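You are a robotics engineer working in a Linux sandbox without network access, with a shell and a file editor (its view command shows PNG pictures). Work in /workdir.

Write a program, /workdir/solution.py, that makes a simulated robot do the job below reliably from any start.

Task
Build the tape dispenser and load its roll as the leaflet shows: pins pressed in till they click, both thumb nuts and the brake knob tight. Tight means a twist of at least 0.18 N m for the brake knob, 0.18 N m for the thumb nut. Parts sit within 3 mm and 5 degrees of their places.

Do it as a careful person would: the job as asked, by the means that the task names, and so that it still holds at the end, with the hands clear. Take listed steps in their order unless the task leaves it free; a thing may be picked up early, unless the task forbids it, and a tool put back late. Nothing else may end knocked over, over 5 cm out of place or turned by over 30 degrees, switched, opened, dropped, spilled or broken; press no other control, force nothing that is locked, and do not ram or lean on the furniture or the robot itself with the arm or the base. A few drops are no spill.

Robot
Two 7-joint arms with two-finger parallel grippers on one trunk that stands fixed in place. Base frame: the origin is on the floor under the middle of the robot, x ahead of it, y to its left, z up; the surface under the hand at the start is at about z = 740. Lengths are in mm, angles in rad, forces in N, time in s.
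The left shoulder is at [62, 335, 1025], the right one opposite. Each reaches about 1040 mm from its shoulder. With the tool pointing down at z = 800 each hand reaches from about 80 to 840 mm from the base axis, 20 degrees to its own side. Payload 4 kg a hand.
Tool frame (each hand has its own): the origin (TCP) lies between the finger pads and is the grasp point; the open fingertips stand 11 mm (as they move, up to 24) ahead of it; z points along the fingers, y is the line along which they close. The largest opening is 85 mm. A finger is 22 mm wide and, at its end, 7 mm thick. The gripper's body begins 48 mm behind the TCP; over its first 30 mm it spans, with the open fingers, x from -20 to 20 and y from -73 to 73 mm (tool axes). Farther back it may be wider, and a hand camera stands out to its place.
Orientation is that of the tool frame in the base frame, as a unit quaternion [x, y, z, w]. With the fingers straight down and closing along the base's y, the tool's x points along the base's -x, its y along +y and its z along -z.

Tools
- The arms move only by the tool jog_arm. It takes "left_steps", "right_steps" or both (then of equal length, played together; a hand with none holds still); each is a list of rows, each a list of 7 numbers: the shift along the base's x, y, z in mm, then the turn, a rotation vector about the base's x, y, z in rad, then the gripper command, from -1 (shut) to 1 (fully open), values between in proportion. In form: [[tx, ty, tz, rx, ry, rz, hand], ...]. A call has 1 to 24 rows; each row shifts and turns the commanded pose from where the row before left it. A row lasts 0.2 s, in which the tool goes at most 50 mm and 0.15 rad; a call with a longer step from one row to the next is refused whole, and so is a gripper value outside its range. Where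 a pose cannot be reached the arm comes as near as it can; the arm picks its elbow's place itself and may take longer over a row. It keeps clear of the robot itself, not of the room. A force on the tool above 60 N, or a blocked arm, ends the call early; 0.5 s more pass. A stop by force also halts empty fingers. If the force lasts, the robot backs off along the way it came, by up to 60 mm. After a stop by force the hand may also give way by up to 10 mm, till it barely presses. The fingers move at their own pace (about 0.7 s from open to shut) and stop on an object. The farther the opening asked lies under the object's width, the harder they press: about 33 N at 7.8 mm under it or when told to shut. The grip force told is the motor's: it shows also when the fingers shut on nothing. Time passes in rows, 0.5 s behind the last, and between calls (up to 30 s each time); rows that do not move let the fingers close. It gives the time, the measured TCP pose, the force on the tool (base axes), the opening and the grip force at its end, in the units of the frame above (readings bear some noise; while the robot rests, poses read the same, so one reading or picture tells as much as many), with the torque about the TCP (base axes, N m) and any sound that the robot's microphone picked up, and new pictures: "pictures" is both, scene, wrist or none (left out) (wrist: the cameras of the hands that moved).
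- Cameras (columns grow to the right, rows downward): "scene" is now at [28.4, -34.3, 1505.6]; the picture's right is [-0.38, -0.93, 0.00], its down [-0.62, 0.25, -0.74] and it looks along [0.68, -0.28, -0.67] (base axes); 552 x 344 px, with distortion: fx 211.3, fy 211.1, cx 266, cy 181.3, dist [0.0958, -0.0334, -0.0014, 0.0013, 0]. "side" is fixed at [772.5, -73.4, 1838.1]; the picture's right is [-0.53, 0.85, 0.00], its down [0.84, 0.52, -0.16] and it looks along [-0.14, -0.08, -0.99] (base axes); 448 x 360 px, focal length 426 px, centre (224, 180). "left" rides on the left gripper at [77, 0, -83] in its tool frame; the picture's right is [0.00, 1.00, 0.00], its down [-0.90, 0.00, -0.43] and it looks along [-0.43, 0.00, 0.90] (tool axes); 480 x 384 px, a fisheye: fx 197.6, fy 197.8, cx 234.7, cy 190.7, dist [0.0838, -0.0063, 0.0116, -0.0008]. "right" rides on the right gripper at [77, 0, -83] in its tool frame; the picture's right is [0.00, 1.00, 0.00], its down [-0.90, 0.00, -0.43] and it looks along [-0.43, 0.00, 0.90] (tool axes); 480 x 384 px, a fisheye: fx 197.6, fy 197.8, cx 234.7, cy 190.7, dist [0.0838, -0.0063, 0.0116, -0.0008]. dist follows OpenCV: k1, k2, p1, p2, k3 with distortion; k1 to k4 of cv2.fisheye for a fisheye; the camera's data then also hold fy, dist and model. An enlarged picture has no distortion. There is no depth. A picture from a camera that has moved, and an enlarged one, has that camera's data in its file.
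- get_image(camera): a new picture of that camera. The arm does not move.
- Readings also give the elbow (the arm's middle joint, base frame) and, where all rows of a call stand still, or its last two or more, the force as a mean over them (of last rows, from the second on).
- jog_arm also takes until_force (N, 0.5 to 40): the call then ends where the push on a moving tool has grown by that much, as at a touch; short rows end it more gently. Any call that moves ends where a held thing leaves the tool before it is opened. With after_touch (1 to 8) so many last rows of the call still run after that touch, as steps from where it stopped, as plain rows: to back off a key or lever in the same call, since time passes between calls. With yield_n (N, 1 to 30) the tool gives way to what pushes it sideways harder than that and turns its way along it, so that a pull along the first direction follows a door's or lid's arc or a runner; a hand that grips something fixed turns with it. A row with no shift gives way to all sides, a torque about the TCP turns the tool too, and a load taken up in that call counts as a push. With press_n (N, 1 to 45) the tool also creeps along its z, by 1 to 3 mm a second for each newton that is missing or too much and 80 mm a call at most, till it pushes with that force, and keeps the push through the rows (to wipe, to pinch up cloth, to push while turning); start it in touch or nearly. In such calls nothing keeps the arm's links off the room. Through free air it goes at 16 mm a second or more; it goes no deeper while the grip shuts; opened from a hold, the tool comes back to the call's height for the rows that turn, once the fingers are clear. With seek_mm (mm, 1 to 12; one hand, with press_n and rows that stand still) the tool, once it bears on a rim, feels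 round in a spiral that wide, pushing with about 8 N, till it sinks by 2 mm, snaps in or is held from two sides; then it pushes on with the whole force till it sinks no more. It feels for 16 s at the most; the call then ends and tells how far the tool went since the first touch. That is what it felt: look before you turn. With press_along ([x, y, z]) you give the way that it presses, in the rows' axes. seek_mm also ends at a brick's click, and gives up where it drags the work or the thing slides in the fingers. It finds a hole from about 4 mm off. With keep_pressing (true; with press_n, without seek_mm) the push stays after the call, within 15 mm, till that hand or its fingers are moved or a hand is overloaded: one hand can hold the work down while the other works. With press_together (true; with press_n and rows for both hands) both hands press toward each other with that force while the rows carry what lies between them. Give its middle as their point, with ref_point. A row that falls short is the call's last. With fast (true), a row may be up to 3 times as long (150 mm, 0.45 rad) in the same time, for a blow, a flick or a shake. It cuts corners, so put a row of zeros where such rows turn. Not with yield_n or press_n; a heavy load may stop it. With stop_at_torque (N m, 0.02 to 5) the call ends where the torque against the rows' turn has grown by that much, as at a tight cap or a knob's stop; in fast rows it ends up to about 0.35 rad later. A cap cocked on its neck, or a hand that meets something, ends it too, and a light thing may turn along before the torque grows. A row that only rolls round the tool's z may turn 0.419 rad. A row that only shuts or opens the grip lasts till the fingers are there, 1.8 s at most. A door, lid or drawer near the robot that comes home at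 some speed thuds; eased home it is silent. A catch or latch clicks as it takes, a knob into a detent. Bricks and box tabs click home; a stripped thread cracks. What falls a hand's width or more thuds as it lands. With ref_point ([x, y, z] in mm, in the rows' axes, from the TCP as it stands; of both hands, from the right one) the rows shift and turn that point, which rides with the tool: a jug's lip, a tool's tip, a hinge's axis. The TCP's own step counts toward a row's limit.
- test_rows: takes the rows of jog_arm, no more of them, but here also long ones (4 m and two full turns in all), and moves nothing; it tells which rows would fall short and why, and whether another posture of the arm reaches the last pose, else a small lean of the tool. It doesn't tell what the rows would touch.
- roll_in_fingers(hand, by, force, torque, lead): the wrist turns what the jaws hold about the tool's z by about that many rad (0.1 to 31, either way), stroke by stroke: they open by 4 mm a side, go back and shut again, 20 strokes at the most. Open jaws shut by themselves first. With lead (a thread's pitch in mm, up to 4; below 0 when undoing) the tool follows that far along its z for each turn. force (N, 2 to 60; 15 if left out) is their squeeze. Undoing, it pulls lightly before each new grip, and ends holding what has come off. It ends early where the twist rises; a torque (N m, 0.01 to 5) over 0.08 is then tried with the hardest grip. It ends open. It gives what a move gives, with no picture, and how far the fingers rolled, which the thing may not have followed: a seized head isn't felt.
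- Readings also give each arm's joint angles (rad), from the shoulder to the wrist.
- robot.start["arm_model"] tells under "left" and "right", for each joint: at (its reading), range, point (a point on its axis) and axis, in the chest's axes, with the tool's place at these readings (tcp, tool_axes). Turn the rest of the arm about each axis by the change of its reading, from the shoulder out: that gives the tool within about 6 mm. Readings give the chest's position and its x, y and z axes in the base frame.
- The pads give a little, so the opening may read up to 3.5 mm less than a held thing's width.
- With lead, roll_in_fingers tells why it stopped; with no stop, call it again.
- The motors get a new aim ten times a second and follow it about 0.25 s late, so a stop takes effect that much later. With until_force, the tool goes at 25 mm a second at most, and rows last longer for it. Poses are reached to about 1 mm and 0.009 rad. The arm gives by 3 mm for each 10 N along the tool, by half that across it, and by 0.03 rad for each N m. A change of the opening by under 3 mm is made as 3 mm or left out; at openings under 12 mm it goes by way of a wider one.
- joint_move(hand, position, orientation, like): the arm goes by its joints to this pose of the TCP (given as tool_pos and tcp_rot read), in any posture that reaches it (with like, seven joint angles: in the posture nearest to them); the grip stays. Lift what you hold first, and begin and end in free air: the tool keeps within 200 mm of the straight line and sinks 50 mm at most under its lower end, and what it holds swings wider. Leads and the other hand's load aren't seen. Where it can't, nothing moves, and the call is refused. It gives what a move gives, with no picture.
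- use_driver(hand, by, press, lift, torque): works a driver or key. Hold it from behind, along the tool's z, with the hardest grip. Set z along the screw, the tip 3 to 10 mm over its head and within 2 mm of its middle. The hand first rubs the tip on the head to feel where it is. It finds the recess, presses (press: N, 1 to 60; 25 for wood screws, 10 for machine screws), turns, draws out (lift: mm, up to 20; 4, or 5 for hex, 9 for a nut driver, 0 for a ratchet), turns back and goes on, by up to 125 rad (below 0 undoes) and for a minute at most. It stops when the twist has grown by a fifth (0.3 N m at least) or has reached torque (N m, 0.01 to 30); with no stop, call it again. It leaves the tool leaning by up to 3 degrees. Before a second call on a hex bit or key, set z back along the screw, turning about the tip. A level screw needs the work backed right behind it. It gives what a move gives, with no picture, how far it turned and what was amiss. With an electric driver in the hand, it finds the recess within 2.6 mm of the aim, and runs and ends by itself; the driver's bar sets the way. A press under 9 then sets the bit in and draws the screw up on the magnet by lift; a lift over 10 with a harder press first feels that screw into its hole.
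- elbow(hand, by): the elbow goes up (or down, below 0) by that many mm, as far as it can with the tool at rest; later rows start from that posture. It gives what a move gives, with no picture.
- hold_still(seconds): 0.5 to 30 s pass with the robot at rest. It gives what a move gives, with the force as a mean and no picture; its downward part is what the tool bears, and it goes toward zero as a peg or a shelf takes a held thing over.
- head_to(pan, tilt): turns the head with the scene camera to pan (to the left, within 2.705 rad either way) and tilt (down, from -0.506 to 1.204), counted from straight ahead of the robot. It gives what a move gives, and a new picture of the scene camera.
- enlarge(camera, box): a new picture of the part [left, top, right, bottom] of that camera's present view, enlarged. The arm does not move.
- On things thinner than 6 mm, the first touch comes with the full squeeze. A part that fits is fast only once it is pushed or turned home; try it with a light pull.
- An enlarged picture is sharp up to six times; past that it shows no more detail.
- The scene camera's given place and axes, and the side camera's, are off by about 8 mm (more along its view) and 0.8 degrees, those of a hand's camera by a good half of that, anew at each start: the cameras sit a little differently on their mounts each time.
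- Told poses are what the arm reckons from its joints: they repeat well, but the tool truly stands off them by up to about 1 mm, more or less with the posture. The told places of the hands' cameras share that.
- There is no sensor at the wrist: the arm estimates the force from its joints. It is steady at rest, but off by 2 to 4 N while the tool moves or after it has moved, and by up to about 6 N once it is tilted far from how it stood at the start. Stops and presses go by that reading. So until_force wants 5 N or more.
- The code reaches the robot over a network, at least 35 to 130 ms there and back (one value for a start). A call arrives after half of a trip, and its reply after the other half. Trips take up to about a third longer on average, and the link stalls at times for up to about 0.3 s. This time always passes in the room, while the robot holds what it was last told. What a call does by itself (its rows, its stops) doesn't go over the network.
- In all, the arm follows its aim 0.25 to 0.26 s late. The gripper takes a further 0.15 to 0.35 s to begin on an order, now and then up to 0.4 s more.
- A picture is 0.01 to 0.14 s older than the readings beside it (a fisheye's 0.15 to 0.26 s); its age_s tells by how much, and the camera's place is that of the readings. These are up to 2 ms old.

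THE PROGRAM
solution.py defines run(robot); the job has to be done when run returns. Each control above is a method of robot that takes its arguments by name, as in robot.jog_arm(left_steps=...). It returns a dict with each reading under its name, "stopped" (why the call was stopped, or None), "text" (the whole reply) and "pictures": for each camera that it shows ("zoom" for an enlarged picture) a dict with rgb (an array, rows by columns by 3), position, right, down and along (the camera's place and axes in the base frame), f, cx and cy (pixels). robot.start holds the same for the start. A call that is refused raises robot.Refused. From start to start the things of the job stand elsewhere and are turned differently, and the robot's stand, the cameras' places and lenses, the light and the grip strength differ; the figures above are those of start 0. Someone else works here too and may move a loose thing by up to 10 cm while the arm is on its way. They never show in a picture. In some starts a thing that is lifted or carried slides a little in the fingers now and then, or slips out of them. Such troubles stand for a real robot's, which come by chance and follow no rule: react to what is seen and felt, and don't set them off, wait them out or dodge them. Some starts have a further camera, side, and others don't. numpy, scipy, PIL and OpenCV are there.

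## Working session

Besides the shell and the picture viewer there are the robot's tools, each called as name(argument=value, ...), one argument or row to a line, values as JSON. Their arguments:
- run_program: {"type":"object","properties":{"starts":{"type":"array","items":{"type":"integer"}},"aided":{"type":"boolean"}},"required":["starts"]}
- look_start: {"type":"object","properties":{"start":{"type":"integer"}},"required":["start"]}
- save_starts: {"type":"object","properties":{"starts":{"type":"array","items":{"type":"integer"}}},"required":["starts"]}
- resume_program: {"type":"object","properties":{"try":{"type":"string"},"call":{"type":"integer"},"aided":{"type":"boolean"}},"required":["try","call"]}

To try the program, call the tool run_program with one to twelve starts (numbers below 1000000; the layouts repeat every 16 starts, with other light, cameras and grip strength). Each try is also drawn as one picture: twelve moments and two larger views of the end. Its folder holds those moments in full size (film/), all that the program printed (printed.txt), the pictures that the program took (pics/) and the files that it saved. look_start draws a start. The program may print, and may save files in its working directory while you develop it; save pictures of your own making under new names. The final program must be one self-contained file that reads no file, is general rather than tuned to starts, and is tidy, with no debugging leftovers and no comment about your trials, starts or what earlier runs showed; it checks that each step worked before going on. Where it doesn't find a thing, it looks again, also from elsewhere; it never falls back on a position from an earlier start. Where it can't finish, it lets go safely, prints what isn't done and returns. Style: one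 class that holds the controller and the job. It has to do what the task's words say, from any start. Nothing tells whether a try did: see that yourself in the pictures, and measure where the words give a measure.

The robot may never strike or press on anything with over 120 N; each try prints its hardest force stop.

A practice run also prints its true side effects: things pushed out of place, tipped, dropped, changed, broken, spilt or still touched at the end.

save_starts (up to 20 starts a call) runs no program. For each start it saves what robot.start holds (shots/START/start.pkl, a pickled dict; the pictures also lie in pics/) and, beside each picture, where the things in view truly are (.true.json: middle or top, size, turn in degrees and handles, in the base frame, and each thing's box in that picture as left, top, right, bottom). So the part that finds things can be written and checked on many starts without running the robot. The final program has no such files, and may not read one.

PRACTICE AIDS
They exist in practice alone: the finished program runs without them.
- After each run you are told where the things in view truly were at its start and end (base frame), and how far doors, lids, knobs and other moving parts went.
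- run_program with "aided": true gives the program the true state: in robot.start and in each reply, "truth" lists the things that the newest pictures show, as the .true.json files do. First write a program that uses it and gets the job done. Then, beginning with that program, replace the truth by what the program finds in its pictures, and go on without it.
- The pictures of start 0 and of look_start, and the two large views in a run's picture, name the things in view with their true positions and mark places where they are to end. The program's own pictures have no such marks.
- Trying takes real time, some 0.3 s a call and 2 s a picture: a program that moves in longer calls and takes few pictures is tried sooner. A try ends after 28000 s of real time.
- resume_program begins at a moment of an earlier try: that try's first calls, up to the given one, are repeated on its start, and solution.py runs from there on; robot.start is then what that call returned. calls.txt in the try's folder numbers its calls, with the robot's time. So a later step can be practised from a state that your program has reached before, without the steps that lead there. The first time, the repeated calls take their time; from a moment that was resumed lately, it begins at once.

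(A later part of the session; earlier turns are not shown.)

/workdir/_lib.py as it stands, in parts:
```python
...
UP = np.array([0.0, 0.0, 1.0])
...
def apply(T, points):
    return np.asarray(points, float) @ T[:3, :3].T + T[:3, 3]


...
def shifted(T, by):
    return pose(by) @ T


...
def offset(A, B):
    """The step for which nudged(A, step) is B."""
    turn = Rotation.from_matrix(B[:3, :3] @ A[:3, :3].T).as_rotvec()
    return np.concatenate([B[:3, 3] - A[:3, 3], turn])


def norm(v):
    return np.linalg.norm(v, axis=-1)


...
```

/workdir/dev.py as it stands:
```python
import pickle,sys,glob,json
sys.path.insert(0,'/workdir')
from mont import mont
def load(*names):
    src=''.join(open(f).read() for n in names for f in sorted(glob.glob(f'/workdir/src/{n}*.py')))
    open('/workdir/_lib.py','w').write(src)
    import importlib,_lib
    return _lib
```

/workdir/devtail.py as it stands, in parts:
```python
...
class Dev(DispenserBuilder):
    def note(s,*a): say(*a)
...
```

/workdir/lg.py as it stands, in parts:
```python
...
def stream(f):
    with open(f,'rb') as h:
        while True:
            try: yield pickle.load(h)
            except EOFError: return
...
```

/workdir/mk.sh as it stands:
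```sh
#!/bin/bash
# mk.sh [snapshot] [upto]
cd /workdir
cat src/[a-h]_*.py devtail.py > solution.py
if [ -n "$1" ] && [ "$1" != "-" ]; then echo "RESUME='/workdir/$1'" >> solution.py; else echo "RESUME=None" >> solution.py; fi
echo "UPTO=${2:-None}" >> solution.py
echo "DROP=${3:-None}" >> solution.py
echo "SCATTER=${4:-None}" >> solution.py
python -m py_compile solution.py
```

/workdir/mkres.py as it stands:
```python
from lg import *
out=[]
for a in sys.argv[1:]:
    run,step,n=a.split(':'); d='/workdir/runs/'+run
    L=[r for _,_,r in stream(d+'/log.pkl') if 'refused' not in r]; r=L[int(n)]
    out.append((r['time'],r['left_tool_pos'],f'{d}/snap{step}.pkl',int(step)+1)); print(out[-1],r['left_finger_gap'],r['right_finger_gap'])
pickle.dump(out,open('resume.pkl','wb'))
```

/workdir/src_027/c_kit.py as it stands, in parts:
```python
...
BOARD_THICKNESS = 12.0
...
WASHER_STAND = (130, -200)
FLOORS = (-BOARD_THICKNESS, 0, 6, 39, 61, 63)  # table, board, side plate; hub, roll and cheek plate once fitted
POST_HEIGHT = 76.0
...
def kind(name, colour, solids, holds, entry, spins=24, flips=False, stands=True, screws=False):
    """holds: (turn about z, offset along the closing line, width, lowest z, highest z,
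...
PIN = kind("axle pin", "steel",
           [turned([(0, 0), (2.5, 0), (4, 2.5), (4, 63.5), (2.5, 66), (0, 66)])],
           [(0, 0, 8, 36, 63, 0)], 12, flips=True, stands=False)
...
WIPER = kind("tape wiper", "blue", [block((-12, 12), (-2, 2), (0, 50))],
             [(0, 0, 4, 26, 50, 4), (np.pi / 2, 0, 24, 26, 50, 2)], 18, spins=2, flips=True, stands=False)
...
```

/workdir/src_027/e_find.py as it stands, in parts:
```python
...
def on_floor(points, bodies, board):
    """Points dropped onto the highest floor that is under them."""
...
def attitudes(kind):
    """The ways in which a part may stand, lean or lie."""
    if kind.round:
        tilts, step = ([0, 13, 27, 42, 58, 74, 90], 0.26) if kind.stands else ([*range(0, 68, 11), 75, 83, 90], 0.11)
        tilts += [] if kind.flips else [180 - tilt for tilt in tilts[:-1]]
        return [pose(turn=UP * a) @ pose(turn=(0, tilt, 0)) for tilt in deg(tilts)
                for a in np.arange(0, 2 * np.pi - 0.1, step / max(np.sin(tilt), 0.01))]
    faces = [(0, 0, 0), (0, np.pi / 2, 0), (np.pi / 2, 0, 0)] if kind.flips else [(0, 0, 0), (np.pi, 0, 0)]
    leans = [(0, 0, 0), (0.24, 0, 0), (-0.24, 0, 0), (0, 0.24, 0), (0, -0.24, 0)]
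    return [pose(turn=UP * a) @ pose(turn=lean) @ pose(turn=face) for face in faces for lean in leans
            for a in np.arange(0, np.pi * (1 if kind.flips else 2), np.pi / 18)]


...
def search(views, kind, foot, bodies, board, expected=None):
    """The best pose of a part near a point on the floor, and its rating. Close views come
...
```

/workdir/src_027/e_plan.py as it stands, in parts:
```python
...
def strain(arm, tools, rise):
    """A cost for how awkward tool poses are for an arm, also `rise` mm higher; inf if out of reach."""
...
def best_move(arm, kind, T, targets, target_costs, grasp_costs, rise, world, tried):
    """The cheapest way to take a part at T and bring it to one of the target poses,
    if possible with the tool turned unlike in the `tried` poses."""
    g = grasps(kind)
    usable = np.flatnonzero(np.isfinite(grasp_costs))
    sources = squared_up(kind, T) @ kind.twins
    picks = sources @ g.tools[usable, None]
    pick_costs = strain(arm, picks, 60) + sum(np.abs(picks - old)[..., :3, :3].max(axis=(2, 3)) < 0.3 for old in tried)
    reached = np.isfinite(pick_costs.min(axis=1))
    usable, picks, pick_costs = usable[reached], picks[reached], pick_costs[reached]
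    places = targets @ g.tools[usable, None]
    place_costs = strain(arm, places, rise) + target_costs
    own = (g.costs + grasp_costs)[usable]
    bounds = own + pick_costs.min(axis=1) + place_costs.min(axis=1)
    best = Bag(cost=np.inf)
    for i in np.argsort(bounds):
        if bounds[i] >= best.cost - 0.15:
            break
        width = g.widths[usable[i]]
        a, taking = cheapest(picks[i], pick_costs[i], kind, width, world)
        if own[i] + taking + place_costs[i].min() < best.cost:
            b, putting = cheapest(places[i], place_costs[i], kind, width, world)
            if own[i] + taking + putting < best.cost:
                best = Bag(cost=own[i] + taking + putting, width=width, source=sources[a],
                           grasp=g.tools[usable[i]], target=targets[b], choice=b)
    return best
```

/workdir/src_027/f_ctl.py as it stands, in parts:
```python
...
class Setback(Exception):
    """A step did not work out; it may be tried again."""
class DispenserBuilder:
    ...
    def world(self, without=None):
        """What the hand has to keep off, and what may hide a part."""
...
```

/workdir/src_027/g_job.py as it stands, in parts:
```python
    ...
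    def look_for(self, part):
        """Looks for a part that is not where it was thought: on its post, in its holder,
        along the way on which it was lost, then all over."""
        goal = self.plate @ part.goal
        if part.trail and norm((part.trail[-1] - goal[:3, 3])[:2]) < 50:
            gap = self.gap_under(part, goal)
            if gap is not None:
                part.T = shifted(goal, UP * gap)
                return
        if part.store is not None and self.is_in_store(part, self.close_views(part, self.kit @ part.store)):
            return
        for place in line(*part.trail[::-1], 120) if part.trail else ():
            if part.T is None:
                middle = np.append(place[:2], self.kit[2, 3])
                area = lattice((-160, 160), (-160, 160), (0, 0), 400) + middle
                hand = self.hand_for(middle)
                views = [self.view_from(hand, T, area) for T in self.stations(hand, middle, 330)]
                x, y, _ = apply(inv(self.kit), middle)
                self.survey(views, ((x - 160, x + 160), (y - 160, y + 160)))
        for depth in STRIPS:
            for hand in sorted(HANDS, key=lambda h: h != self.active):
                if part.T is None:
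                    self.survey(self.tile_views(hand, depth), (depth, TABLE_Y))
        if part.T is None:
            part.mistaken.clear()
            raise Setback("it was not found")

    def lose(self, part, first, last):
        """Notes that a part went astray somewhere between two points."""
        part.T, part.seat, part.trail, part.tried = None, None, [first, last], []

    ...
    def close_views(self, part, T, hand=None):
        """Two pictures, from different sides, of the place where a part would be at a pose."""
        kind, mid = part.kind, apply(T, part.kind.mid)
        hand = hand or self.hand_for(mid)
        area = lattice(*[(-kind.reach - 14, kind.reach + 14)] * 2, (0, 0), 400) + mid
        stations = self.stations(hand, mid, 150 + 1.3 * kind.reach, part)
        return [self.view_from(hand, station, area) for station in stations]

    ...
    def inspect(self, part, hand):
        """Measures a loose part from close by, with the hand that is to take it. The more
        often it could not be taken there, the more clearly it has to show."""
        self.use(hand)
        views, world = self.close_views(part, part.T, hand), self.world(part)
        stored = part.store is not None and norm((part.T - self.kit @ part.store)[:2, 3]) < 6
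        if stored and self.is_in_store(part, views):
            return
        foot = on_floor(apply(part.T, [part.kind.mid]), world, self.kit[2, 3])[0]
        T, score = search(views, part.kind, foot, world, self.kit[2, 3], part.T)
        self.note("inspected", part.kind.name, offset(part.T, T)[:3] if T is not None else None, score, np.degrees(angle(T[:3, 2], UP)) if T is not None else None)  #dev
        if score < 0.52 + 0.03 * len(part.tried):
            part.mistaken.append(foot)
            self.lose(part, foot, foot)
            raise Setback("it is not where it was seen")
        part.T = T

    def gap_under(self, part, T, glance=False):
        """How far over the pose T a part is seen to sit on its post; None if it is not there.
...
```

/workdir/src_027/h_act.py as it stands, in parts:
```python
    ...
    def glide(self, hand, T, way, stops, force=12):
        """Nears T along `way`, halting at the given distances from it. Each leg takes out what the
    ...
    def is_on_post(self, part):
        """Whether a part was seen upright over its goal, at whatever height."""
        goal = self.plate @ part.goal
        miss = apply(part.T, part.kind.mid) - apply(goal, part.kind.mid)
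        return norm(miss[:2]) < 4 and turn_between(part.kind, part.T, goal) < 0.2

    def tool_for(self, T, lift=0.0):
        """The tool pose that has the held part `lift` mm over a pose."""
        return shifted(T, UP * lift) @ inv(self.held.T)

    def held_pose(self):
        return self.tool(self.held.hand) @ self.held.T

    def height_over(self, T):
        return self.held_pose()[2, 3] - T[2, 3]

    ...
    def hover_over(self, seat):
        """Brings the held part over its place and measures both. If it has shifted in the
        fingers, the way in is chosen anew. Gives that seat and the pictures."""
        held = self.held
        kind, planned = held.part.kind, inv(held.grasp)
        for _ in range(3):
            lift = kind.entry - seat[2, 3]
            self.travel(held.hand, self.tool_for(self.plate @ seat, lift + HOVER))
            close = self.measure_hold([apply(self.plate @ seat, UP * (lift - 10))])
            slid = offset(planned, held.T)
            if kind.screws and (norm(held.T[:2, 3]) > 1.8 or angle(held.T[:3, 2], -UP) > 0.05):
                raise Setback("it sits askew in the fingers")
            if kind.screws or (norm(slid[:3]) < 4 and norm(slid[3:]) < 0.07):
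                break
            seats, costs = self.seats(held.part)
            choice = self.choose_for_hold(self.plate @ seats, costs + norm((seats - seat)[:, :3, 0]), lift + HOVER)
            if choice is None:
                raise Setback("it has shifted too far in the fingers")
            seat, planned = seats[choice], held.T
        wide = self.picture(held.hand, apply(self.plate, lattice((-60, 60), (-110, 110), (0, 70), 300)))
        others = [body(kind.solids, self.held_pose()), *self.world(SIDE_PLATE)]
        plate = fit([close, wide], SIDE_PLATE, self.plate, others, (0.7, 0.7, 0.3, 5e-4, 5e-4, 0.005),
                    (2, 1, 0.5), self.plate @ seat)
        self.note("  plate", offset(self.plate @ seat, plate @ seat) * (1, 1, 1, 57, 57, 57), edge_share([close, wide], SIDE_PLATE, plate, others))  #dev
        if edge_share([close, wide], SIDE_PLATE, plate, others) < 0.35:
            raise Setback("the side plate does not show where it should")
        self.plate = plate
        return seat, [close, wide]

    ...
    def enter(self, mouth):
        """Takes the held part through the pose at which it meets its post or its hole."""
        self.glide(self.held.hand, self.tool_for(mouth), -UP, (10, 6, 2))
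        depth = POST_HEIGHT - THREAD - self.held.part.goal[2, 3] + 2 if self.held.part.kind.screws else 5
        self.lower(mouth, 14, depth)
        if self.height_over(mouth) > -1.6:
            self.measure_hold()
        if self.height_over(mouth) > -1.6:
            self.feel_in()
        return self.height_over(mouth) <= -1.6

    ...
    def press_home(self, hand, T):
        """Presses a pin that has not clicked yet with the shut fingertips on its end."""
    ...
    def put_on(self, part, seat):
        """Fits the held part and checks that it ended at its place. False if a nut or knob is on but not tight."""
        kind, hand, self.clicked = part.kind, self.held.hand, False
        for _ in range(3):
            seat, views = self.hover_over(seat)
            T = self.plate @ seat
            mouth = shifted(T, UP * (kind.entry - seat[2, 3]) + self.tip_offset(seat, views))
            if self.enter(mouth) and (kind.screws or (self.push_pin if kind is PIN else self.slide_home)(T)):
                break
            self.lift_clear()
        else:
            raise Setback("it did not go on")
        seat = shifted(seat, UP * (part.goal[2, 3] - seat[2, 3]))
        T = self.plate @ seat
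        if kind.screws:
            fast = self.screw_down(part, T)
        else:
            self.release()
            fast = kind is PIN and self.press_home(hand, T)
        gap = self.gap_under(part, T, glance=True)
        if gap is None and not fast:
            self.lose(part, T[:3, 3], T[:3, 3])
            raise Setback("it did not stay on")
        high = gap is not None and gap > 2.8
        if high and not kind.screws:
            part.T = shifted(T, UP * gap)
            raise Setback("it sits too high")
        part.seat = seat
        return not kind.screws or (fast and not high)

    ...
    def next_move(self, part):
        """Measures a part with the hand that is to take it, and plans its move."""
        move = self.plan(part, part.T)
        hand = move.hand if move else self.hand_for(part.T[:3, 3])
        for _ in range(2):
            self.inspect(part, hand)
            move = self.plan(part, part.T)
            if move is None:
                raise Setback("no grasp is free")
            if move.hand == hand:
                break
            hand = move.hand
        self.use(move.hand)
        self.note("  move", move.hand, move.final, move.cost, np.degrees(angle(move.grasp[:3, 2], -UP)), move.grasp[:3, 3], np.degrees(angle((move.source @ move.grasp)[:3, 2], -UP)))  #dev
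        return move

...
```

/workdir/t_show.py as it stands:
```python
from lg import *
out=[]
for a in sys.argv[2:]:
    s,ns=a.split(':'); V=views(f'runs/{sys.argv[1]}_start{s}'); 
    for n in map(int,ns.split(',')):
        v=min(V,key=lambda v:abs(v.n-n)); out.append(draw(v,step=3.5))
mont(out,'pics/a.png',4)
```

```bash
cd /workdir && cat > t_w.py <<'E'
from lg import *
for s,a,b in ((44,405,460),(41,410,500)):
    run=f'runs/027_start{s}'
    L=[r for r in stream(run+'/log.pkl') if 'refused' not in r[2]]
    for i,(c,arg,rep) in enumerate(L):
        if a<=i<=b and 'truth' in rep:
            t=[t for t in rep['truth'] if 'wiper' in str(t.get('name',''))]
            if t and c=='enlarge': print(s,i,{k:v for k,v in t[0].items() if k not in('name','box')}, [ {k:v for k,v in u.items() if 'mid' in k or 'cent' in k or 'pos' in k} for u in rep['truth'] if 'side plate' in u['name']])
E
OMP_NUM_THREADS=1 python t_w.py | cut -c1-260; OMP_NUM_THREADS=1 python t_show.py 027 44:432,439,451,455,459 41:436,444,448
```

```text
44 406 {'centre': [596.0, 153.0, 754.0], 'size': [4.0, 24.0, 50.0], 'yaw': -96.0, 'tilt': 90, 'foot_top_z': [752.0, 756.0]} [{'centre': [601.0, 6.0, 790.0]}]
44 409 {'centre': [596.0, 153.0, 754.0], 'size': [4.0, 24.0, 50.0], 'yaw': -96.0, 'tilt': 90, 'foot_top_z': [752.0, 756.0]} [{'centre': [601.0, 6.0, 790.0]}]
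44 412 {'centre': [596.0, 153.0, 754.0], 'size': [4.0, 24.0, 50.0], 'yaw': -96.0, 'tilt': 90, 'foot_top_z': [752.0, 756.0]} [{'centre': [601.0, 6.0, 790.0]}]
44 415 {'centre': [596.0, 153.0, 754.0], 'size': [4.0, 24.0, 50.0], 'yaw': -96.0, 'tilt': 90, 'foot_top_z': [752.0, 756.0]} [{'centre': [601.0, 6.0, 790.0]}]
44 418 {'centre': [596.0, 153.0, 754.0], 'size': [4.0, 24.0, 50.0], 'yaw': -96.0, 'tilt': 90, 'foot_top_z': [752.0, 756.0]} [{'centre': [601.0, 6.0, 790.0]}]
44 422 {'centre': [596.0, 153.0, 754.0], 'size': [4.0, 24.0, 50.0], 'yaw': -96.0, 'tilt': 90, 'foot_top_z': [752.0, 756.0]} [{'centre': [601.0, 6.0, 790.0]}]
44 432 {'centre': [599.0, 103.0, 808.0], 'size': [4.0, 24.0, 50.0], 'yaw': 90.0, 'tilt': 1, 'foot_top_z': [783.0, 834.0]} [{'centre': [601.0, 6.0, 790.0]}]
44 433 {'centre': [599.0, 103.0, 808.0], 'size': [4.0, 24.0, 50.0], 'yaw': 90.0, 'tilt': 1, 'foot_top_z': [783.0, 834.0]} [{'centre': [601.0, 6.0, 790.0]}]
44 439 {'centre': [601.0, 105.0, 795.0], 'size': [4.0, 24.0, 50.0], 'yaw': 90.0, 'tilt': 2, 'foot_top_z': [770.0, 820.0]} [{'centre': [601.0, 6.0, 790.0]}]
44 444 {'centre': [601.0, 106.0, 809.0], 'size': [4.0, 24.0, 50.0], 'yaw': 90.0, 'tilt': 4, 'foot_top_z': [784.0, 835.0]} [{'centre': [601.0, 4.0, 790.0]}]
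44 445 {'centre': [601.0, 106.0, 809.0], 'size': [4.0, 24.0, 50.0], 'yaw': 90.0, 'tilt': 4, 'foot_top_z': [784.0, 835.0]} [{'centre': [601.0, 4.0, 790.0]}]
44 451 {'centre': [601.0, 104.0, 795.0], 'size': [4.0, 24.0, 50.0], 'yaw': 90.0, 'tilt': 3, 'foot_top_z': [770.0, 820.0]} [{'centre': [601.0, 4.0, 790.0]}]
44 455 {'centre': [601.0, 109.0, 783.0], 'size': [4.0, 24.0, 50.0], 'yaw': 91.0, 'tilt': 12, 'foot_top_z': [758.0, 808.0]} [{'centre': [601.0, 4.0, 790.0]}]
44 459 {'centre': [601.0, 108.0, 783.0], 'size': [4.0, 24.0, 50.0], 'yaw': 90.0, 'tilt': 14, 'foot_top_z': [758.0, 807.0]} [{'centre': [601.0, 4.0, 790.0]}]
41 410 {'centre': [533.0, 203.0, 754.0], 'size': [4.0, 24.0, 50.0], 'yaw': 79.0, 'tilt': 90, 'foot_top_z': [752.0, 756.0]} [{'centre': [601.0, -45.0, 790.0]}]
41 413 {'centre': [533.0, 203.0, 754.0], 'size': [4.0, 24.0, 50.0], 'yaw': 79.0, 'tilt': 90, 'foot_top_z': [752.0, 756.0]} [{'centre': [601.0, -45.0, 790.0]}]
41 416 {'centre': [533.0, 203.0, 754.0], 'size': [4.0, 24.0, 50.0], 'yaw': 79.0, 'tilt': 90, 'foot_top_z': [752.0, 756.0]} [{'centre': [601.0, -45.0, 790.0]}]
41 420 {'centre': [533.0, 203.0, 754.0], 'size': [4.0, 24.0, 50.0], 'yaw': 79.0, 'tilt': 90, 'foot_top_z': [752.0, 756.0]} [{'centre': [601.0, -45.0, 790.0]}]
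41 423 {'centre': [533.0, 203.0, 754.0], 'size': [4.0, 24.0, 50.0], 'yaw': 79.0, 'tilt': 90, 'foot_top_z': [752.0, 756.0]} [{'centre': [601.0, -45.0, 790.0]}]
41 427 {'centre': [533.0, 203.0, 754.0], 'size': [4.0, 24.0, 50.0], 'yaw': 79.0, 'tilt': 90, 'foot_top_z': [752.0, 756.0]} [{'centre': [601.0, -45.0, 790.0]}]
41 436 {'centre': [600.0, 49.0, 810.0], 'size': [4.0, 24.0, 50.0], 'yaw': -90.0, 'tilt': 10, 'foot_top_z': [785.0, 835.0]} [{'centre': [601.0, -45.0, 790.0]}]
41 437 {'centre': [600.0, 49.0, 810.0], 'size': [4.0, 24.0, 50.0], 'yaw': -90.0, 'tilt': 10, 'foot_top_z': [785.0, 835.0]} [{'centre': [601.0, -45.0, 790.0]}]
41 444 {'centre': [601.0, 49.0, 783.0], 'size': [4.0, 24.0, 50.0], 'yaw': -90.0, 'tilt': 10, 'foot_top_z': [758.0, 808.0]} [{'centre': [601.0, -45.0, 790.0]}]
41 448 {'centre': [601.0, 37.0, 768.0], 'size': [4.0, 24.0, 50.0], 'yaw': -90.0, 'tilt': 71, 'foot_top_z': [758.0, 778.0]} [{'centre': [601.0, -45.0, 790.0]}]
41 451 {'centre': [601.0, 37.0, 768.0], 'size': [4.0, 24.0, 50.0], 'yaw': -90.0, 'tilt': 71, 'foot_top_z': [758.0, 778.0]} [{'centre': [601.0, -45.0, 790.0]}]
41 454 {'centre': [601.0, 37.0, 768.0], 'size': [4.0, 24.0, 50.0], 'yaw': -90.0, 'tilt': 71, 'foot_top_z': [758.0, 778.0]} [{'centre': [601.0, -45.0, 790.0]}]
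41 458 {'centre': [601.0, 37.0, 768.0], 'size': [4.0, 24.0, 50.0], 'yaw': -90.0, 'tilt': 71, 'foot_top_z': [758.0, 778.0]} [{'centre': [601.0, -45.0, 790.0]}]
41 461 {'centre': [601.0, 37.0, 768.0], 'size': [4.0, 24.0, 50.0], 'yaw': -90.0, 'tilt': 71, 'foot_top_z': [758.0, 778.0]} [{'centre': [601.0, -45.0, 790.0]}]
41 464 {'centre': [601.0, 37.0, 768.0], 'size': [4.0, 24.0, 50.0], 'yaw': -90.0, 'tilt': 71, 'foot_top_z': [758.0, 778.0]} [{'centre': [601.0, -45.0, 790.0]}]
41 467 {'centre': [601.0, 37.0, 768.0], 'size': [4.0, 24.0, 50.0], 'yaw': -90.0, 'tilt': 71, 'foot_top_z': [758.0, 778.0]} [{'centre': [601.0, -45.0, 790.0]}]
41 470 {'centre': [601.0, 37.0, 768.0], 'size': [4.0, 24.0, 50.0], 'yaw': -90.0, 'tilt': 71, 'foot_top_z': [758.0, 778.0]} [{'centre': [601.0, -45.0, 790.0]}]
41 473 {'centre': [601.0, 37.0, 768.0], 'size': [4.0, 24.0, 50.0], 'yaw': -90.0, 'tilt': 71, 'foot_top_z': [758.0, 778.0]} [{'centre': [601.0, -45.0, 790.0]}]
41 476 {'centre': [601.0, 37.0, 768.0], 'size': [4.0, 24.0, 50.0], 'yaw': -90.0, 'tilt': 71, 'foot_top_z': [758.0, 778.0]} [{'centre': [601.0, -45.0, 790.0]}]
41 477 {'centre': [601.0, 37.0, 768.0], 'size': [4.0, 24.0, 50.0], 'yaw': -90.0, 'tilt': 71, 'foot_top_z': [758.0, 778.0]} [{'centre': [601.0, -45.0, 790.0]}]
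41 480 {'centre': [601.0, 37.0, 768.0], 'size': [4.0, 24.0, 50.0], 'yaw': -90.0, 'tilt': 71, 'foot_top_z': [758.0, 778.0]} []
41 481 {'centre': [601.0, 37.0, 768.0], 'size': [4.0, 24.0, 50.0], 'yaw': -90.0, 'tilt': 71, 'foot_top_z': [758.0, 778.0]} []
41 484 {'centre': [601.0, 37.0, 768.0], 'size': [4.0, 24.0, 50.0], 'yaw': -90.0, 'tilt': 71, 'foot_top_z': [758.0, 778.0]} [{'centre': [601.0, -45.0, 790.0]}]
41 487 {'centre': [601.0, 37.0, 768.0], 'size': [4.0, 24.0, 50.0], 'yaw': -90.0, 'tilt': 71, 'foot_top_z': [758.0, 778.0]} [{'centre': [601.0, -45.0, 790.0]}]
41 491 {'centre': [601.0, 37.0, 768.0], 'size': [4.0, 24.0, 50.0], 'yaw': -90.0, 'tilt': 71, 'foot_top_z': [758.0, 778.0]} [{'centre': [601.0, -45.0, 790.0]}]
```

View /workdir/pics/a.png

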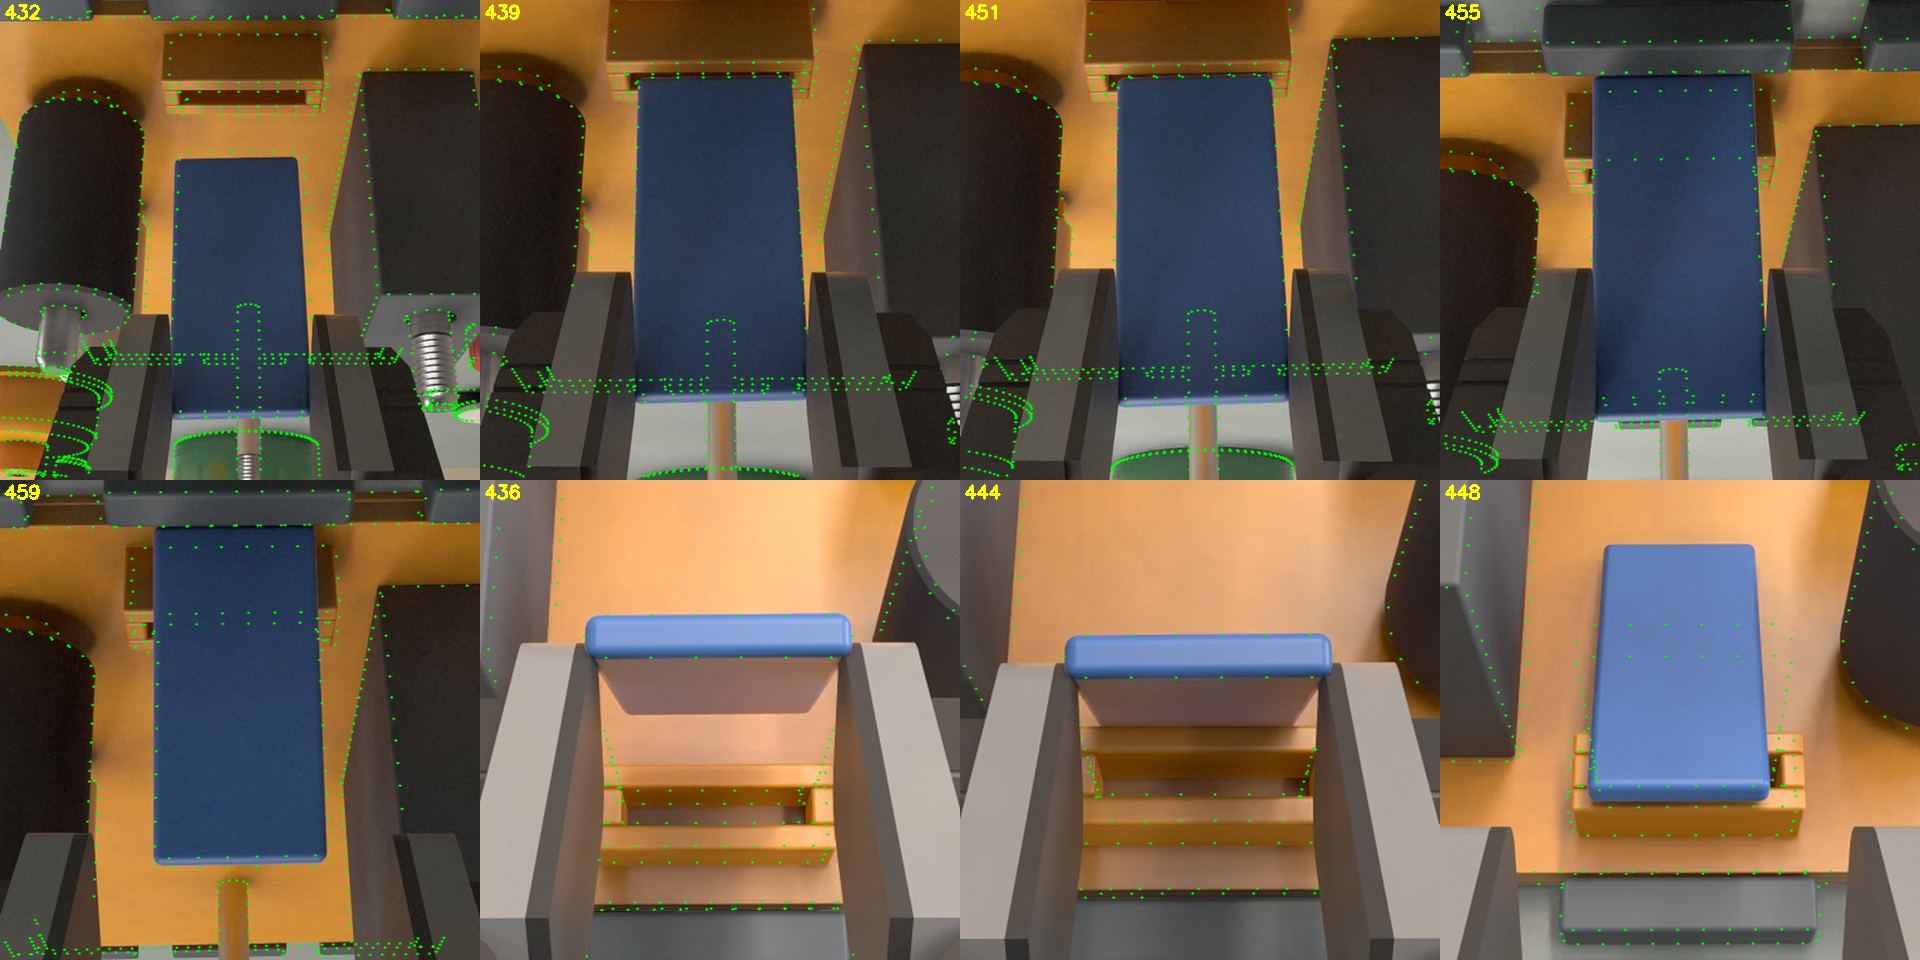

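```bash
cd /workdir; awk '/== step 0/,/== step 1/' runs/027_start36/notes.txt | cut -c1-240 | head -50; echo; awk '/== step 3/,/== step 4/' runs/027_start35/notes.txt | cut -c1-200 | head -30; echo;  awk '/== step 3/,/== step 4/' runs/027_start38/notes.txt | cut -c1-200 | head -40
```

```text
== step 0 axle pin call 52 t=80.0 cpu=63 mem=276
stored axle pin [-0.24  0.33  0.25 -0.    0.    0.  ] 0.84
  move left True 0.04 0.0 [ 0.    0.   67.97] 0.17
  hover [ 0.07  0.22  0.01  0.   -0.   -0.  ] 0.89
   glide 30.36 [-0.01  0.83 -0.03  3.92 -2.53 -4.68] [1.0, -0.6, 2.0]
   glide 24.36 [ 0.4   0.13  0.17  0.2   6.75 -4.68] [1.9, -2.1, 0.0]
   glide 3 [ 0.23 -0.37  0.03  3.93 -2.53  6.01] [1.5, -1.0, 0.4]
   glide 0 [-0.67 -0.17  0.13 -2.77  3.4  -2.23] [0.4, -1.3, 0.7]
  shut 8.0 8 [-0.49  0.   -0.13 -0.   -0.    0.  ]
  ! FIXTURE DROP 9 13 [-38.64  30.61  26.16] 68
  in hand [ 0.8  -0.14 15.74  0.05  0.39 -0.  ] 0.94
  in hand [ 0.31  0.1   0.21 -0.09  0.35  0.  ] 0.94
  plate [-0.62  0.44  0.27  0.    0.   -0.18] 0.27
  !! the side plate does not show where it should 76
   glide 0 [ 1.21  0.52  1.79  1.4  -2.46  0.51] [0.9, -1.3, 1.3]
  in hand [-0.18  0.38  0.18 -0.31 -0.04  0.  ] 0.93
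   glide 22 [-0.5  -0.2   0.16 -1.15  7.24 -2.2 ] [2.1, -1.0, -0.2]
   glide 6 [ 0.04 -0.05  0.16  0.7  -1.58  7.92] [0.9, -2.3, 1.0]
  lowered [ 1.25  0.17  1.26  0.12 -0.23  0.45] [0.9, -2.3, 5.3]
stored axle pin [ 0.28  0.72  0.46 -0.   -0.    0.  ] 0.86
  move left True 0.03 0.0 [ 0.    0.   67.97] 0.21
  hover [-0.12  0.18  0.03 -0.   -0.   -0.  ] 0.88
   glide 30.36 [-0.07  0.02 -0.37 -3.77 -5.26 -2.24] [1.2, -1.9, 0.8]
   glide 24.36 [-0.09 -0.16  0.13  0.23  1.95 -2.24] [1.2, -1.5, 1.0]
   glide 3 [-0.16 -0.51 -0.21  0.23  1.95 -2.24] [0.7, -1.4, 1.1]
   glide 0 [-0.27  0.7  -0.41  0.23  1.95 -2.24] [0.6, -1.3, 1.4]
  shut 8.0 8 [-0.59 -0.    0.4  -0.   -0.    0.  ]
  in hand [-0.52  0.   -0.33 -0.05 -0.31 -0.  ] 0.93
  plate [-0.34 -0.13  0.06 -0.   -0.01  0.12] 0.19
  !! the side plate does not show where it should 105
   glide 0 [-0.6  -0.1  -0.39  0.    0.    0.  ] [1.8, -2.4, 0.4]
  in hand [ 0.14 -0.07  0.    0.05  0.22 -0.  ] 0.88
   glide 22 [ 0.08  0.14 -0.28  0.65  3.84 -2.23] [0.6, -0.3, 0.7]
   glide 6 [-0.02 -0.36  0.12  0.65  3.84 -2.23] [1.7, -2.8, 0.4]
  lowered [ 0.08  0.04  0.52  0.04  0.22 -0.13] [0.5, -1.1, 3.7]
stored axle pin [-0.6   1.59 -0.19  0.    0.    0.  ] 0.82
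  move left True 0.03 0.0 [ 0.    0.   67.97] 0.21
  hover [-0.27 -0.41  0.08 -0.   -0.    0.  ] 0.86
   glide 30.36 [-0.15  0.35 -0.96  1.95  0.8  -3.05] [1.0, -2.3, 0.6]
   glide 24.36 [ 0.47  0.05  0.44  1.95  0.8  -3.05] [1.1, 0.2, 0.3]
   glide 3 [-0.17  0.04 -0.2   1.95  0.8  -3.05] [1.2, -2.1, 1.4]
   glide 0 [ 0.74 -0.36  0.1   1.95  0.8  -3.05] [1.2, -2.1, 1.9]
  shut 7.7 8 [ 0.81  0.   -0.1   0.   -0.    0.  ]
  in hand [ 0.63  0.02  0.09 -0.01  0.62 -0.  ] 0.93
  plate [-0.48 -0.32  0.05 -0.   -0.    0.14] 0.2
  !! the side plate does not show where it should 134
   glide 0 [ 0.33 -0.64  0.77 -0.52 -1.93 -0.  ] [0.6, -1.2, -0.4]
  in hand [ 0.16 -0.04 -0.02  0.04  0.18 -0.  ] 0.88
   glide 22 [ 0.09 -0.05 -0.56 -1.65  0.11  0.95] [1.1, -1.5, 2.1]
   glide 6 [ 0.13 -0.26  0.43 -1.91 -1.87  0.94] [1.2, -2.1, 1.5]

== step 3 pressure roller call 245 t=454.3 cpu=145 mem=282
inspected pressure roller [-9.33 -6.19 13.29] 0.04 90.0
  !! it is not where it was seen 251
inspected pressure roller [-0.06  0.2   0.76] 0.88 0.0
  move left True 0.02 0.0 [ 0.   0.  47.4] 0.0
  hover [-0.15 -0.23 -0.46  0.   -0.    0.  ] 0.88
   glide 28.94 [ 0.42  0.21 -0.8  -0.54 -1.39 -1.06] [0.4, -0.1, 1.1]
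   glide 22.94 [ 0.41  0.11  0.1  -0.54 -1.39 -1.06] [1.4, 1.2, 1.0]
   glide 3 [ 0.4   0.21  0.15 -0.54 -1.39 -1.06] [0.8, 1.3, 0.4]
   glide 0 [ 0.5   0.31  0.25 -0.54 -1.39 -1.06] [0.7, 0.4, 0.4]
  shut 28.1 28 [ 0.4  -0.   -0.25 -0.    0.    0.  ]
  ! FIXTURE DROP 10 13 [-37.75  78.01  82.6 ] 274
  !! it left the fingers 275
  sits [ 0.32 -0.31  0.36 -0.01  0.04 -0.  ] 0.05
  !! it was not found 339
  sits [-0.03  0.1   0.1   0.02 -0.14  0.  ] 0.17
  !! it was not found 403
  sits [-0.12 -0.17  0.98  0.03 -0.02  0.  ] 0.04
  !! it was not found 467
  sits [ 0.17 -0.16  0.82  0.01  0.01  0.  ] 0.2
  !! it was not found 531
  sits [-0.21 -0.16  1.04  0.06 -0.02  0.  ] 0.04
  !! it was not found 595
  sits [ 0.14 -0.03  0.86 -0.01  0.07 -0.  ] 0.23
  !! it was not found 659
  !!! STEP FAILED 3
== step 4 hand grip call 660 t=1346.0 cpu=627 mem=282

== step 3 pressure roller call 201 t=340.2 cpu=86 mem=278
inspected pressure roller [ 0.35  0.32 -0.51] 0.89 0.01
  move left True 0.04 0.0 [ 0.   0.  47.4] 0.01
  hover [-0.07  0.19 -0.12 -0.   -0.    0.  ] 0.92
   glide 28.94 [-0.1  -0.13 -0.19  2.32 -1.16  3.17] [0.5, -0.8, 0.2]
   glide 22.94 [ 0.29  0.08  0.01  2.32 -1.16  3.17] [0.1, -1.1, 0.7]
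   glide 3 [-0.23  0.19  0.55  2.32 -1.16  3.17] [1.6, -1.4, -0.5]
   glide 0 [ 0.17 -0.31 -0.15  2.05 -3.14  3.17] [2.4, 0.1, -0.2]
  shut 27.3 28 [ 0.24  0.    0.15  0.    0.   -0.  ]
  ! FIXTURE DROP 8 11 [-37.35  77.89  81.7 ] 217
  !! it left the fingers 218
  sits [-0.46  0.23  0.09 -0.09 -0.1   0.  ] 0.05
inspected pressure roller [ 1.14 -0.67  1.68] 0.8 90.02
  move right True 3.51 30.0 [ 7.91  0.   35.21] 59.98
  hover [-0.04 -0.33 -0.28 -0.   -0.   -0.  ] 0.94
  [242] jog_arm t=412.8 stopped in row 4 (right hand): the force on the tool changed by as much as was asked; the commanded pose now lies on the row's line, as far along as the tool got
   glide 42.41 [  0.56  -0.62   3.83   6.66 -15.79  -4.08] [-5.1, -0.1, 1.7]
  !! the fingers met something 242
inspected pressure roller [-0.23  0.   -0.23] 0.8 90.01
  move right True 4.52 30.0 [ 7.91  0.   35.21] 59.99
  hover [-0.04 -0.32 -0.17 -0.   -0.   -0.  ] 0.95
  [254] jog_arm t=439.9 stopped in row 4 (right hand): the force on the tool changed by as much as was asked; the commanded pose now lies on the row's line, as far along as the tool got
   glide 42.41 [  0.39   0.02   3.71   0.75 -16.84  -1.13] [-4.1, -1.0, 1.6]
  !! the fingers met something 254
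inspected pressure roller [0.28 0.09 0.25] 0.8 90.01
  move right True 5.52 30.0 [ 7.91  0.   35.21] 59.99
  hover [-0.2  -0.12 -0.38 -0.   -0.   -0.  ] 0.94
  [266] jog_arm t=467.4 stopped in row 4 (right hand): the force on the tool changed by as much as was asked; the commanded pose now lies on the row's line, as far along as the tool got
   glide 42.41 [  0.12   0.12   3.87   1.25 -14.07  -5.04] [-3.8, 0.2, 0.3]
  !! the fingers met something 266
inspected pressure roller [-0.28  0.13 -0.2 ] 0.79 90.0
  move right True 6.52 30.0 [ 7.91  0.   35.21] 60.0
  hover [ 0.06 -0.47 -0.22  0.    0.   -0.  ] 0.94
  [278] jog_arm t=494.6 stopped in row 4 (right hand): the force on the tool changed by as much as was asked; the commanded pose now lies on the row's line, as far along as the tool got
   glide 42.41 [-1.15 -1.28  4.23  6.24 -2.97 -2.76] [-1.6, 0.4, 0.6]
  !! the fingers met something 278
inspected pressure roller [ 0.33 -0.27 -0.11] 0.78 90.01
  move right True 7.52 30.0 [ 7.91  0.   35.21] 59.99
  hover [-0.32 -0.07 -0.25 -0.   -0.   -0.  ] 0.94
  [290] jog_arm t=522.0 stopped in row 4 (right hand): the force on the tool changed by as much as was asked; the commanded pose now lies on the row's line, as far along as the tool got
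```

```bash
cd /workdir && python - <<'E'
import re
def sub(f,a,b):
    s=open(f).read(); assert s.count(a)==1,(f,a,s.count(a)); open(f,'w').write(s.replace(a,b))
# perched parts
sub('src/g_job.py','''        """Looks for a part that is not where it was thought: on its post, in its holder,
        along the way on which it was lost, then all over."""
        goal = self.plate @ part.goal
        if part.trail and norm((part.trail[-1] - goal[:3, 3])[:2]) < 50:
            gap = self.gap_under(part, goal)
            if gap is not None:
                part.T = shifted(goal, UP * gap)
                return
''','''        """Looks for a part that is not where it was thought: on its post, in its holder,
        along the way on which it was lost, then all over."""
        goal = self.plate @ part.goal
        if part.trail and norm((part.trail[-1] - goal[:3, 3])[:2]) < 50:
            gap = self.gap_under(part, goal)
            part.T = self.perch(part) if gap is None else shifted(goal, UP * gap)
            if part.T is not None:
                return
''')
sub('src/g_job.py','''    def lose(self, part, first, last):''','''    def perch(self, part):
        """The pose of a part that has got caught on the tips of its posts, or None."""
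        mouth = shifted(self.plate @ part.goal, UP * (part.kind.entry - part.goal[2, 3] - 4))
        views = self.close_views(part, mouth)
        T, score = search(views, part.kind, mouth[:3, 3], self.world(part), self.kit[2, 3], mouth)
        self.note("perched", part.kind.name, offset(mouth, T) * (1, 1, 1, 57, 57, 57) if T is not None else None, score)  #dev
        return T if score > 0.56 else None

    def lose(self, part, first, last):''')
sub('src/g_job.py','''        foot = on_floor(apply(part.T, [part.kind.mid]), world, self.kit[2, 3])[0]
''','''        foot = on_floor(apply(part.T, [part.kind.mid]), world, self.kit[2, 3])[0]
        foot[2] = max(foot[2], apply(part.T, part.kind.skin)[:, 2].min() - 8)
''')
sub('src/c_kit.py','''FLOORS = (-BOARD_THICKNESS, 0, 6, 39, 61, 63)  # table, board, side plate; hub, roll and cheek plate once fitted''',
'''FLOORS = (-BOARD_THICKNESS, 0, 6, 39, 58, 61, 63)  # table, board, side plate; fitted hub, grip, roll, cheek plate''')
sub('src/e_find.py','''    leans = [(0, 0, 0), (0.24, 0, 0), (-0.24, 0, 0), (0, 0.24, 0), (0, -0.24, 0)]
''','''    leans = [(0, 0, 0), *(by * axis for by in (0.24, -0.24, 0.6, -0.6) for axis in np.eye(3)[:2])]
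''')
# repeated grasps
sub('src/e_plan.py','''    if possible with the tool turned unlike in the `tried` poses."""''','''    if possible with the tool turned unlike in the `tried` poses, and never so a third time."""''')
sub('src/e_plan.py','''    pick_costs = strain(arm, picks, 60) + sum(np.abs(picks - old)[..., :3, :3].max(axis=(2, 3)) < 0.3 for old in tried)
''','''    repeats = sum(np.abs(picks - old)[..., :3, :3].max(axis=(2, 3)) < 0.3 for old in tried)
    pick_costs = strain(arm, picks, 60) + np.where(repeats < 2, repeats, np.inf)
''')
sub('src/h_act.py','''            if move is None:
                raise Setback("no grasp is free")''','''            if move is None:
                part.tried.clear()
                raise Setback("no grasp is free")''')
# a part that has slid onto its post is not lifted again
sub('src/h_act.py','''        fingers, the way in is chosen anew. Gives that seat and the pictures."""''','''        fingers, but not into its place, the way in is chosen anew. Gives that seat and the pictures."""''')
sub('src/h_act.py','''            slid = offset(planned, held.T)
''','''            slid, miss = offset(planned, held.T), offset(self.plate @ seat, self.held_pose())
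''')
sub('src/h_act.py','''            if kind.screws or (norm(slid[:3]) < 4 and norm(slid[3:]) < 0.07):
                break
''','''            entered = miss[2] < lift and norm(miss[:2]) < 2 and norm(miss[3:5]) < 0.07
            if kind.screws or entered or (norm(slid[:3]) < 4 and norm(slid[3:]) < 0.07):
                break
''')
sub('src/h_act.py','''        self.glide(self.held.hand, self.tool_for(mouth), -UP, (10, 6, 2))
''','''        stops = [height for height in (10, 6, 2) if height < self.height_over(mouth)]
        self.glide(self.held.hand, self.tool_for(mouth), -UP, stops)
''')
# wiper by its edges
sub('src/h_act.py','''        kind, hand, self.clicked = part.kind, self.held.hand, False
''','''        kind, hand, self.clicked = part.kind, self.held.hand, False
        may_swing = kind is WIPER and self.held.width > 10
''')
sub('src/h_act.py','''            fast = kind is PIN and self.press_home(hand, T)
''','''            fast = kind is PIN and self.press_home(hand, T)
        if may_swing:
            self.inspect(part, hand)
            if not self.is_on_post(part):
                raise Setback("it missed its slot")
''')
E
cat t_sur.py t_fin.py t_sca.py; nproc
```

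```text
from lg import *
load('a','b','c','d','e','f','g'); import importlib,_lib; importlib.reload(_lib)
from _lib import *
import time, lg
for n in ('body','finger_solids','PALM','make_view'): setattr(lg,n,getattr(_lib,n))
def truth(d):
    t={}
    for n,k,r in stream(d+'/log.pkl'):
        if r.get('time') and r['time']>80: break
        for x in r.get('truth') or []: t[x['name']]=x
    return t
def builder(d):
    start=next(stream(d+'/log.pkl'))[2]; start['pictures']={h:None for h in HANDS}
    b=DispenserBuilder(Bag(start=start)); sn=pickle.load(open(d+'/snap0.pkl','rb')); b.kit,b.plate,b.active=sn['kit'],sn['plate'],sn['active']; b.note=lambda *a:None
    return b,sn
if __name__=='__main__':
  for d in sys.argv[1:]:
    b,sn=builder(d); V=[v for v in views(d) if v.n<=sn['n']]
    V=[v for v in V if v.hand=='right'][-4:]+[v for v in V if v.hand=='left'][-4:]
    for p in b.parts:
        if p.store is not None: p.T=b.kit@p.store
    sc=[]; s0=_lib.search
    def sr(v,k,*a,**kw):
        r=s0(v,k,*a,**kw); sc.append((k.name.split()[-1][:4]+k.name[0],round(r[1],2))); return r
    _lib.search=sr; t=time.time(); b.survey(V); _lib.search=s0
    tr=truth(d); o=''
    for p in b.parts:
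        if p.store is None:
            if p.T is None: o+=f' {p.kind.name}:MISSING'; continue
            m=apply(p.T,p.kind.mid); c=[x for n,x in tr.items() if p.kind.name.split()[-1] in n and (p.kind.name.split()[-1]!='roller' or p.kind.name.split()[0] in n) and (p.kind is not ROLL or 'tape' in n) and (p.kind is not CHEEK or 'cheek' in n)]
            if not c: o+=f' {p.kind.name}:?'; continue
            x=min(c,key=lambda x:norm(x['centre']-m)); tl=np.degrees(angle(p.T[:3,2],UP))
            o+=f" {p.kind.name.split()[-1][:4]}:{norm(x['centre']-m):.0f}"+(f"({tl:.0f}/{x['tilt']})" if min(tl,180-tl)>4 or x['tilt']>4 else '')
    print(d[-10:],round(time.time()-t),o,'\n     ',' '.join(f'{a}{b}' for a,b in sc),flush=True)
import json,cv2,glob,sys,numpy as np
# t_fin.py RUN start:from-to ... : the zoom pictures of a final-build run
out=[]
for a in sys.argv[2:]:
    s,r=a.split(':'); lo,hi=map(int,r.split('-')); d=f'runs/{sys.argv[1]}_start{s}'
    F=sorted(glob.glob(d+'/pics/*zoom.png'),key=lambda f:int(f.split('/')[-1].split('_')[0])); N=[int(l.split()[0]) for l in open(d+'/calls.txt') if 'enlarge' in l]
    for f,n in zip(F,N):
        if lo<=n<=hi:
            im=cv2.resize(cv2.imread(f),(320,320)); c=json.load(open(f[:-3]+'json'))
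            cv2.putText(im,f'{s}:{n} '+' '.join(f'{x:.0f}' for x in c['position']),(3,14),0,.5,(0,255,255),1); out.append(im)
while len(out)%5: out.append(0*out[0])
cv2.imwrite('pics/a.png',np.vstack([np.hstack(out[i:i+5]) for i in range(0,len(out),5)]))
from t_sur import *
import _lib
def truth_at(d,n):
    t={}; i=0
    for _,k,r in stream(d+'/log.pkl'):
        if 'refused' in r: continue
        for x in r.get('truth') or []:
            if i>n-400 and i<=n: t[x['name']+str(x.get('id',''))]=x
        i+=1
    return t
for d in sys.argv[1:]:
    b,_=builder(d); sn=pickle.load(open(d+'/snap1.pkl','rb')); b.kit,b.plate=sn['kit'],sn['plate']
    V=[v for v in views(d) if v.n>sn['n']]
    G=[]
    for i in range(len(V)-3):
        q=V[i:i+4]; P=np.array([apply(inv(v.r['kit']),v.tool[:3,3]) for v in q])
        if np.abs(P[:,2]-300).max()<5 and np.ptp(P[:,0])<6 and len({v.hand for v in q})==1 and np.ptp(P[:,1])>200 and norm(P[0]-P[1])<1 and norm(P[2]-P[3])<1:
            key=(q[0].hand,int(round((P[0,0]-140)/10)*10))
            if key not in [g[0] for g in G]: G.append((key,q))
    b.parts[0].T=b.plate@b.parts[0].goal; b.parts[0].seat=b.parts[0].goal
    for (h,x0),q in G:
        b.kit=q[0].r['kit']; b.plate=q[0].r['plate']; miss=[p.T is None for p in b.parts]; sc=[]; s0=_lib.search
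        def sr(v,k,foot,*a,**kw):
            r=s0(v,k,foot,*a,**kw); sc.append(f'{k.name.split()[-1][:4]}{k.name[0]}{apply(inv(b.kit),foot)[:2].round().astype(int)}{r[1]:.2f}'); return r
        _lib.search=sr; t=time.time(); b.survey(q,((x0,x0+450),TABLE_Y)); _lib.search=s0
        print(d[-8:],h,x0,round(time.time()-t),'s',' '.join(sc))
        for p,m in zip(b.parts,miss):
            if m and p.T is not None: print('     found',p.kind.name,apply(p.T,p.kind.mid).round(),np.degrees(angle(p.T[:3,2],UP)).round(),flush=True)
    print('MISSING',[p.kind.name for p in b.parts if p.T is None])
2
```

```bash
cd /workdir && sed -i 's/b.survey(V); _lib/b.survey(V,(BOARD_STRIP,TABLE_Y)); _lib/' t_sur.py && OMP_NUM_THREADS=1 python mkres.py 027_start35:3:275 027_start44:6:500 027_start41:6:538 027_start38:3:218 027_start44:5:393 027_start41:5:397 && ./mk.sh auto && (OMP_NUM_THREADS=1 nohup python t_sur.py runs/027_start35 runs/027_start36 runs/027_start38 runs/027_start41 runs/027_start44 runs/027_start47 > sur.txt 2>&1 &) ; ls runs | tail -30
```

```text
(500.5, [563.0, -18.0, 881.9], '/workdir/runs/027_start35/snap3.pkl', 4) 0.0 85.3
(996.8, [597.0, 58.2, 872.5], '/workdir/runs/027_start44/snap6.pkl', 7) 0.0 36.5
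(1017.9, [599.0, 17.3, 892.3], '/workdir/runs/027_start41/snap6.pkl', 7) 0.0 36.6
(366.6, [562.6, 132.7, 880.8], '/workdir/runs/027_start38/snap3.pkl', 4) 0.0 85.0
(775.1, [601.2, 103.2, 890.7], '/workdir/runs/027_start44/snap5.pkl', 6) 0.0 36.5
(729.5, [550.2, 181.9, 891.2], '/workdir/runs/027_start41/snap5.pkl', 6) 0.0 36.6
016_start21
017_start28
018_start30
019_start31
020_start25
021_start18
022_start21
023_start28
024_start101
024_start103
024_start104
024_start105
024_start106
024_start108
024_start110
024_start111
024_start98
024_start99
025_start103
025_start104
025_start110
025_start98
026_start103
027_start35
027_start36
027_start38
027_start41
027_start44
027_start47
028_start112
```

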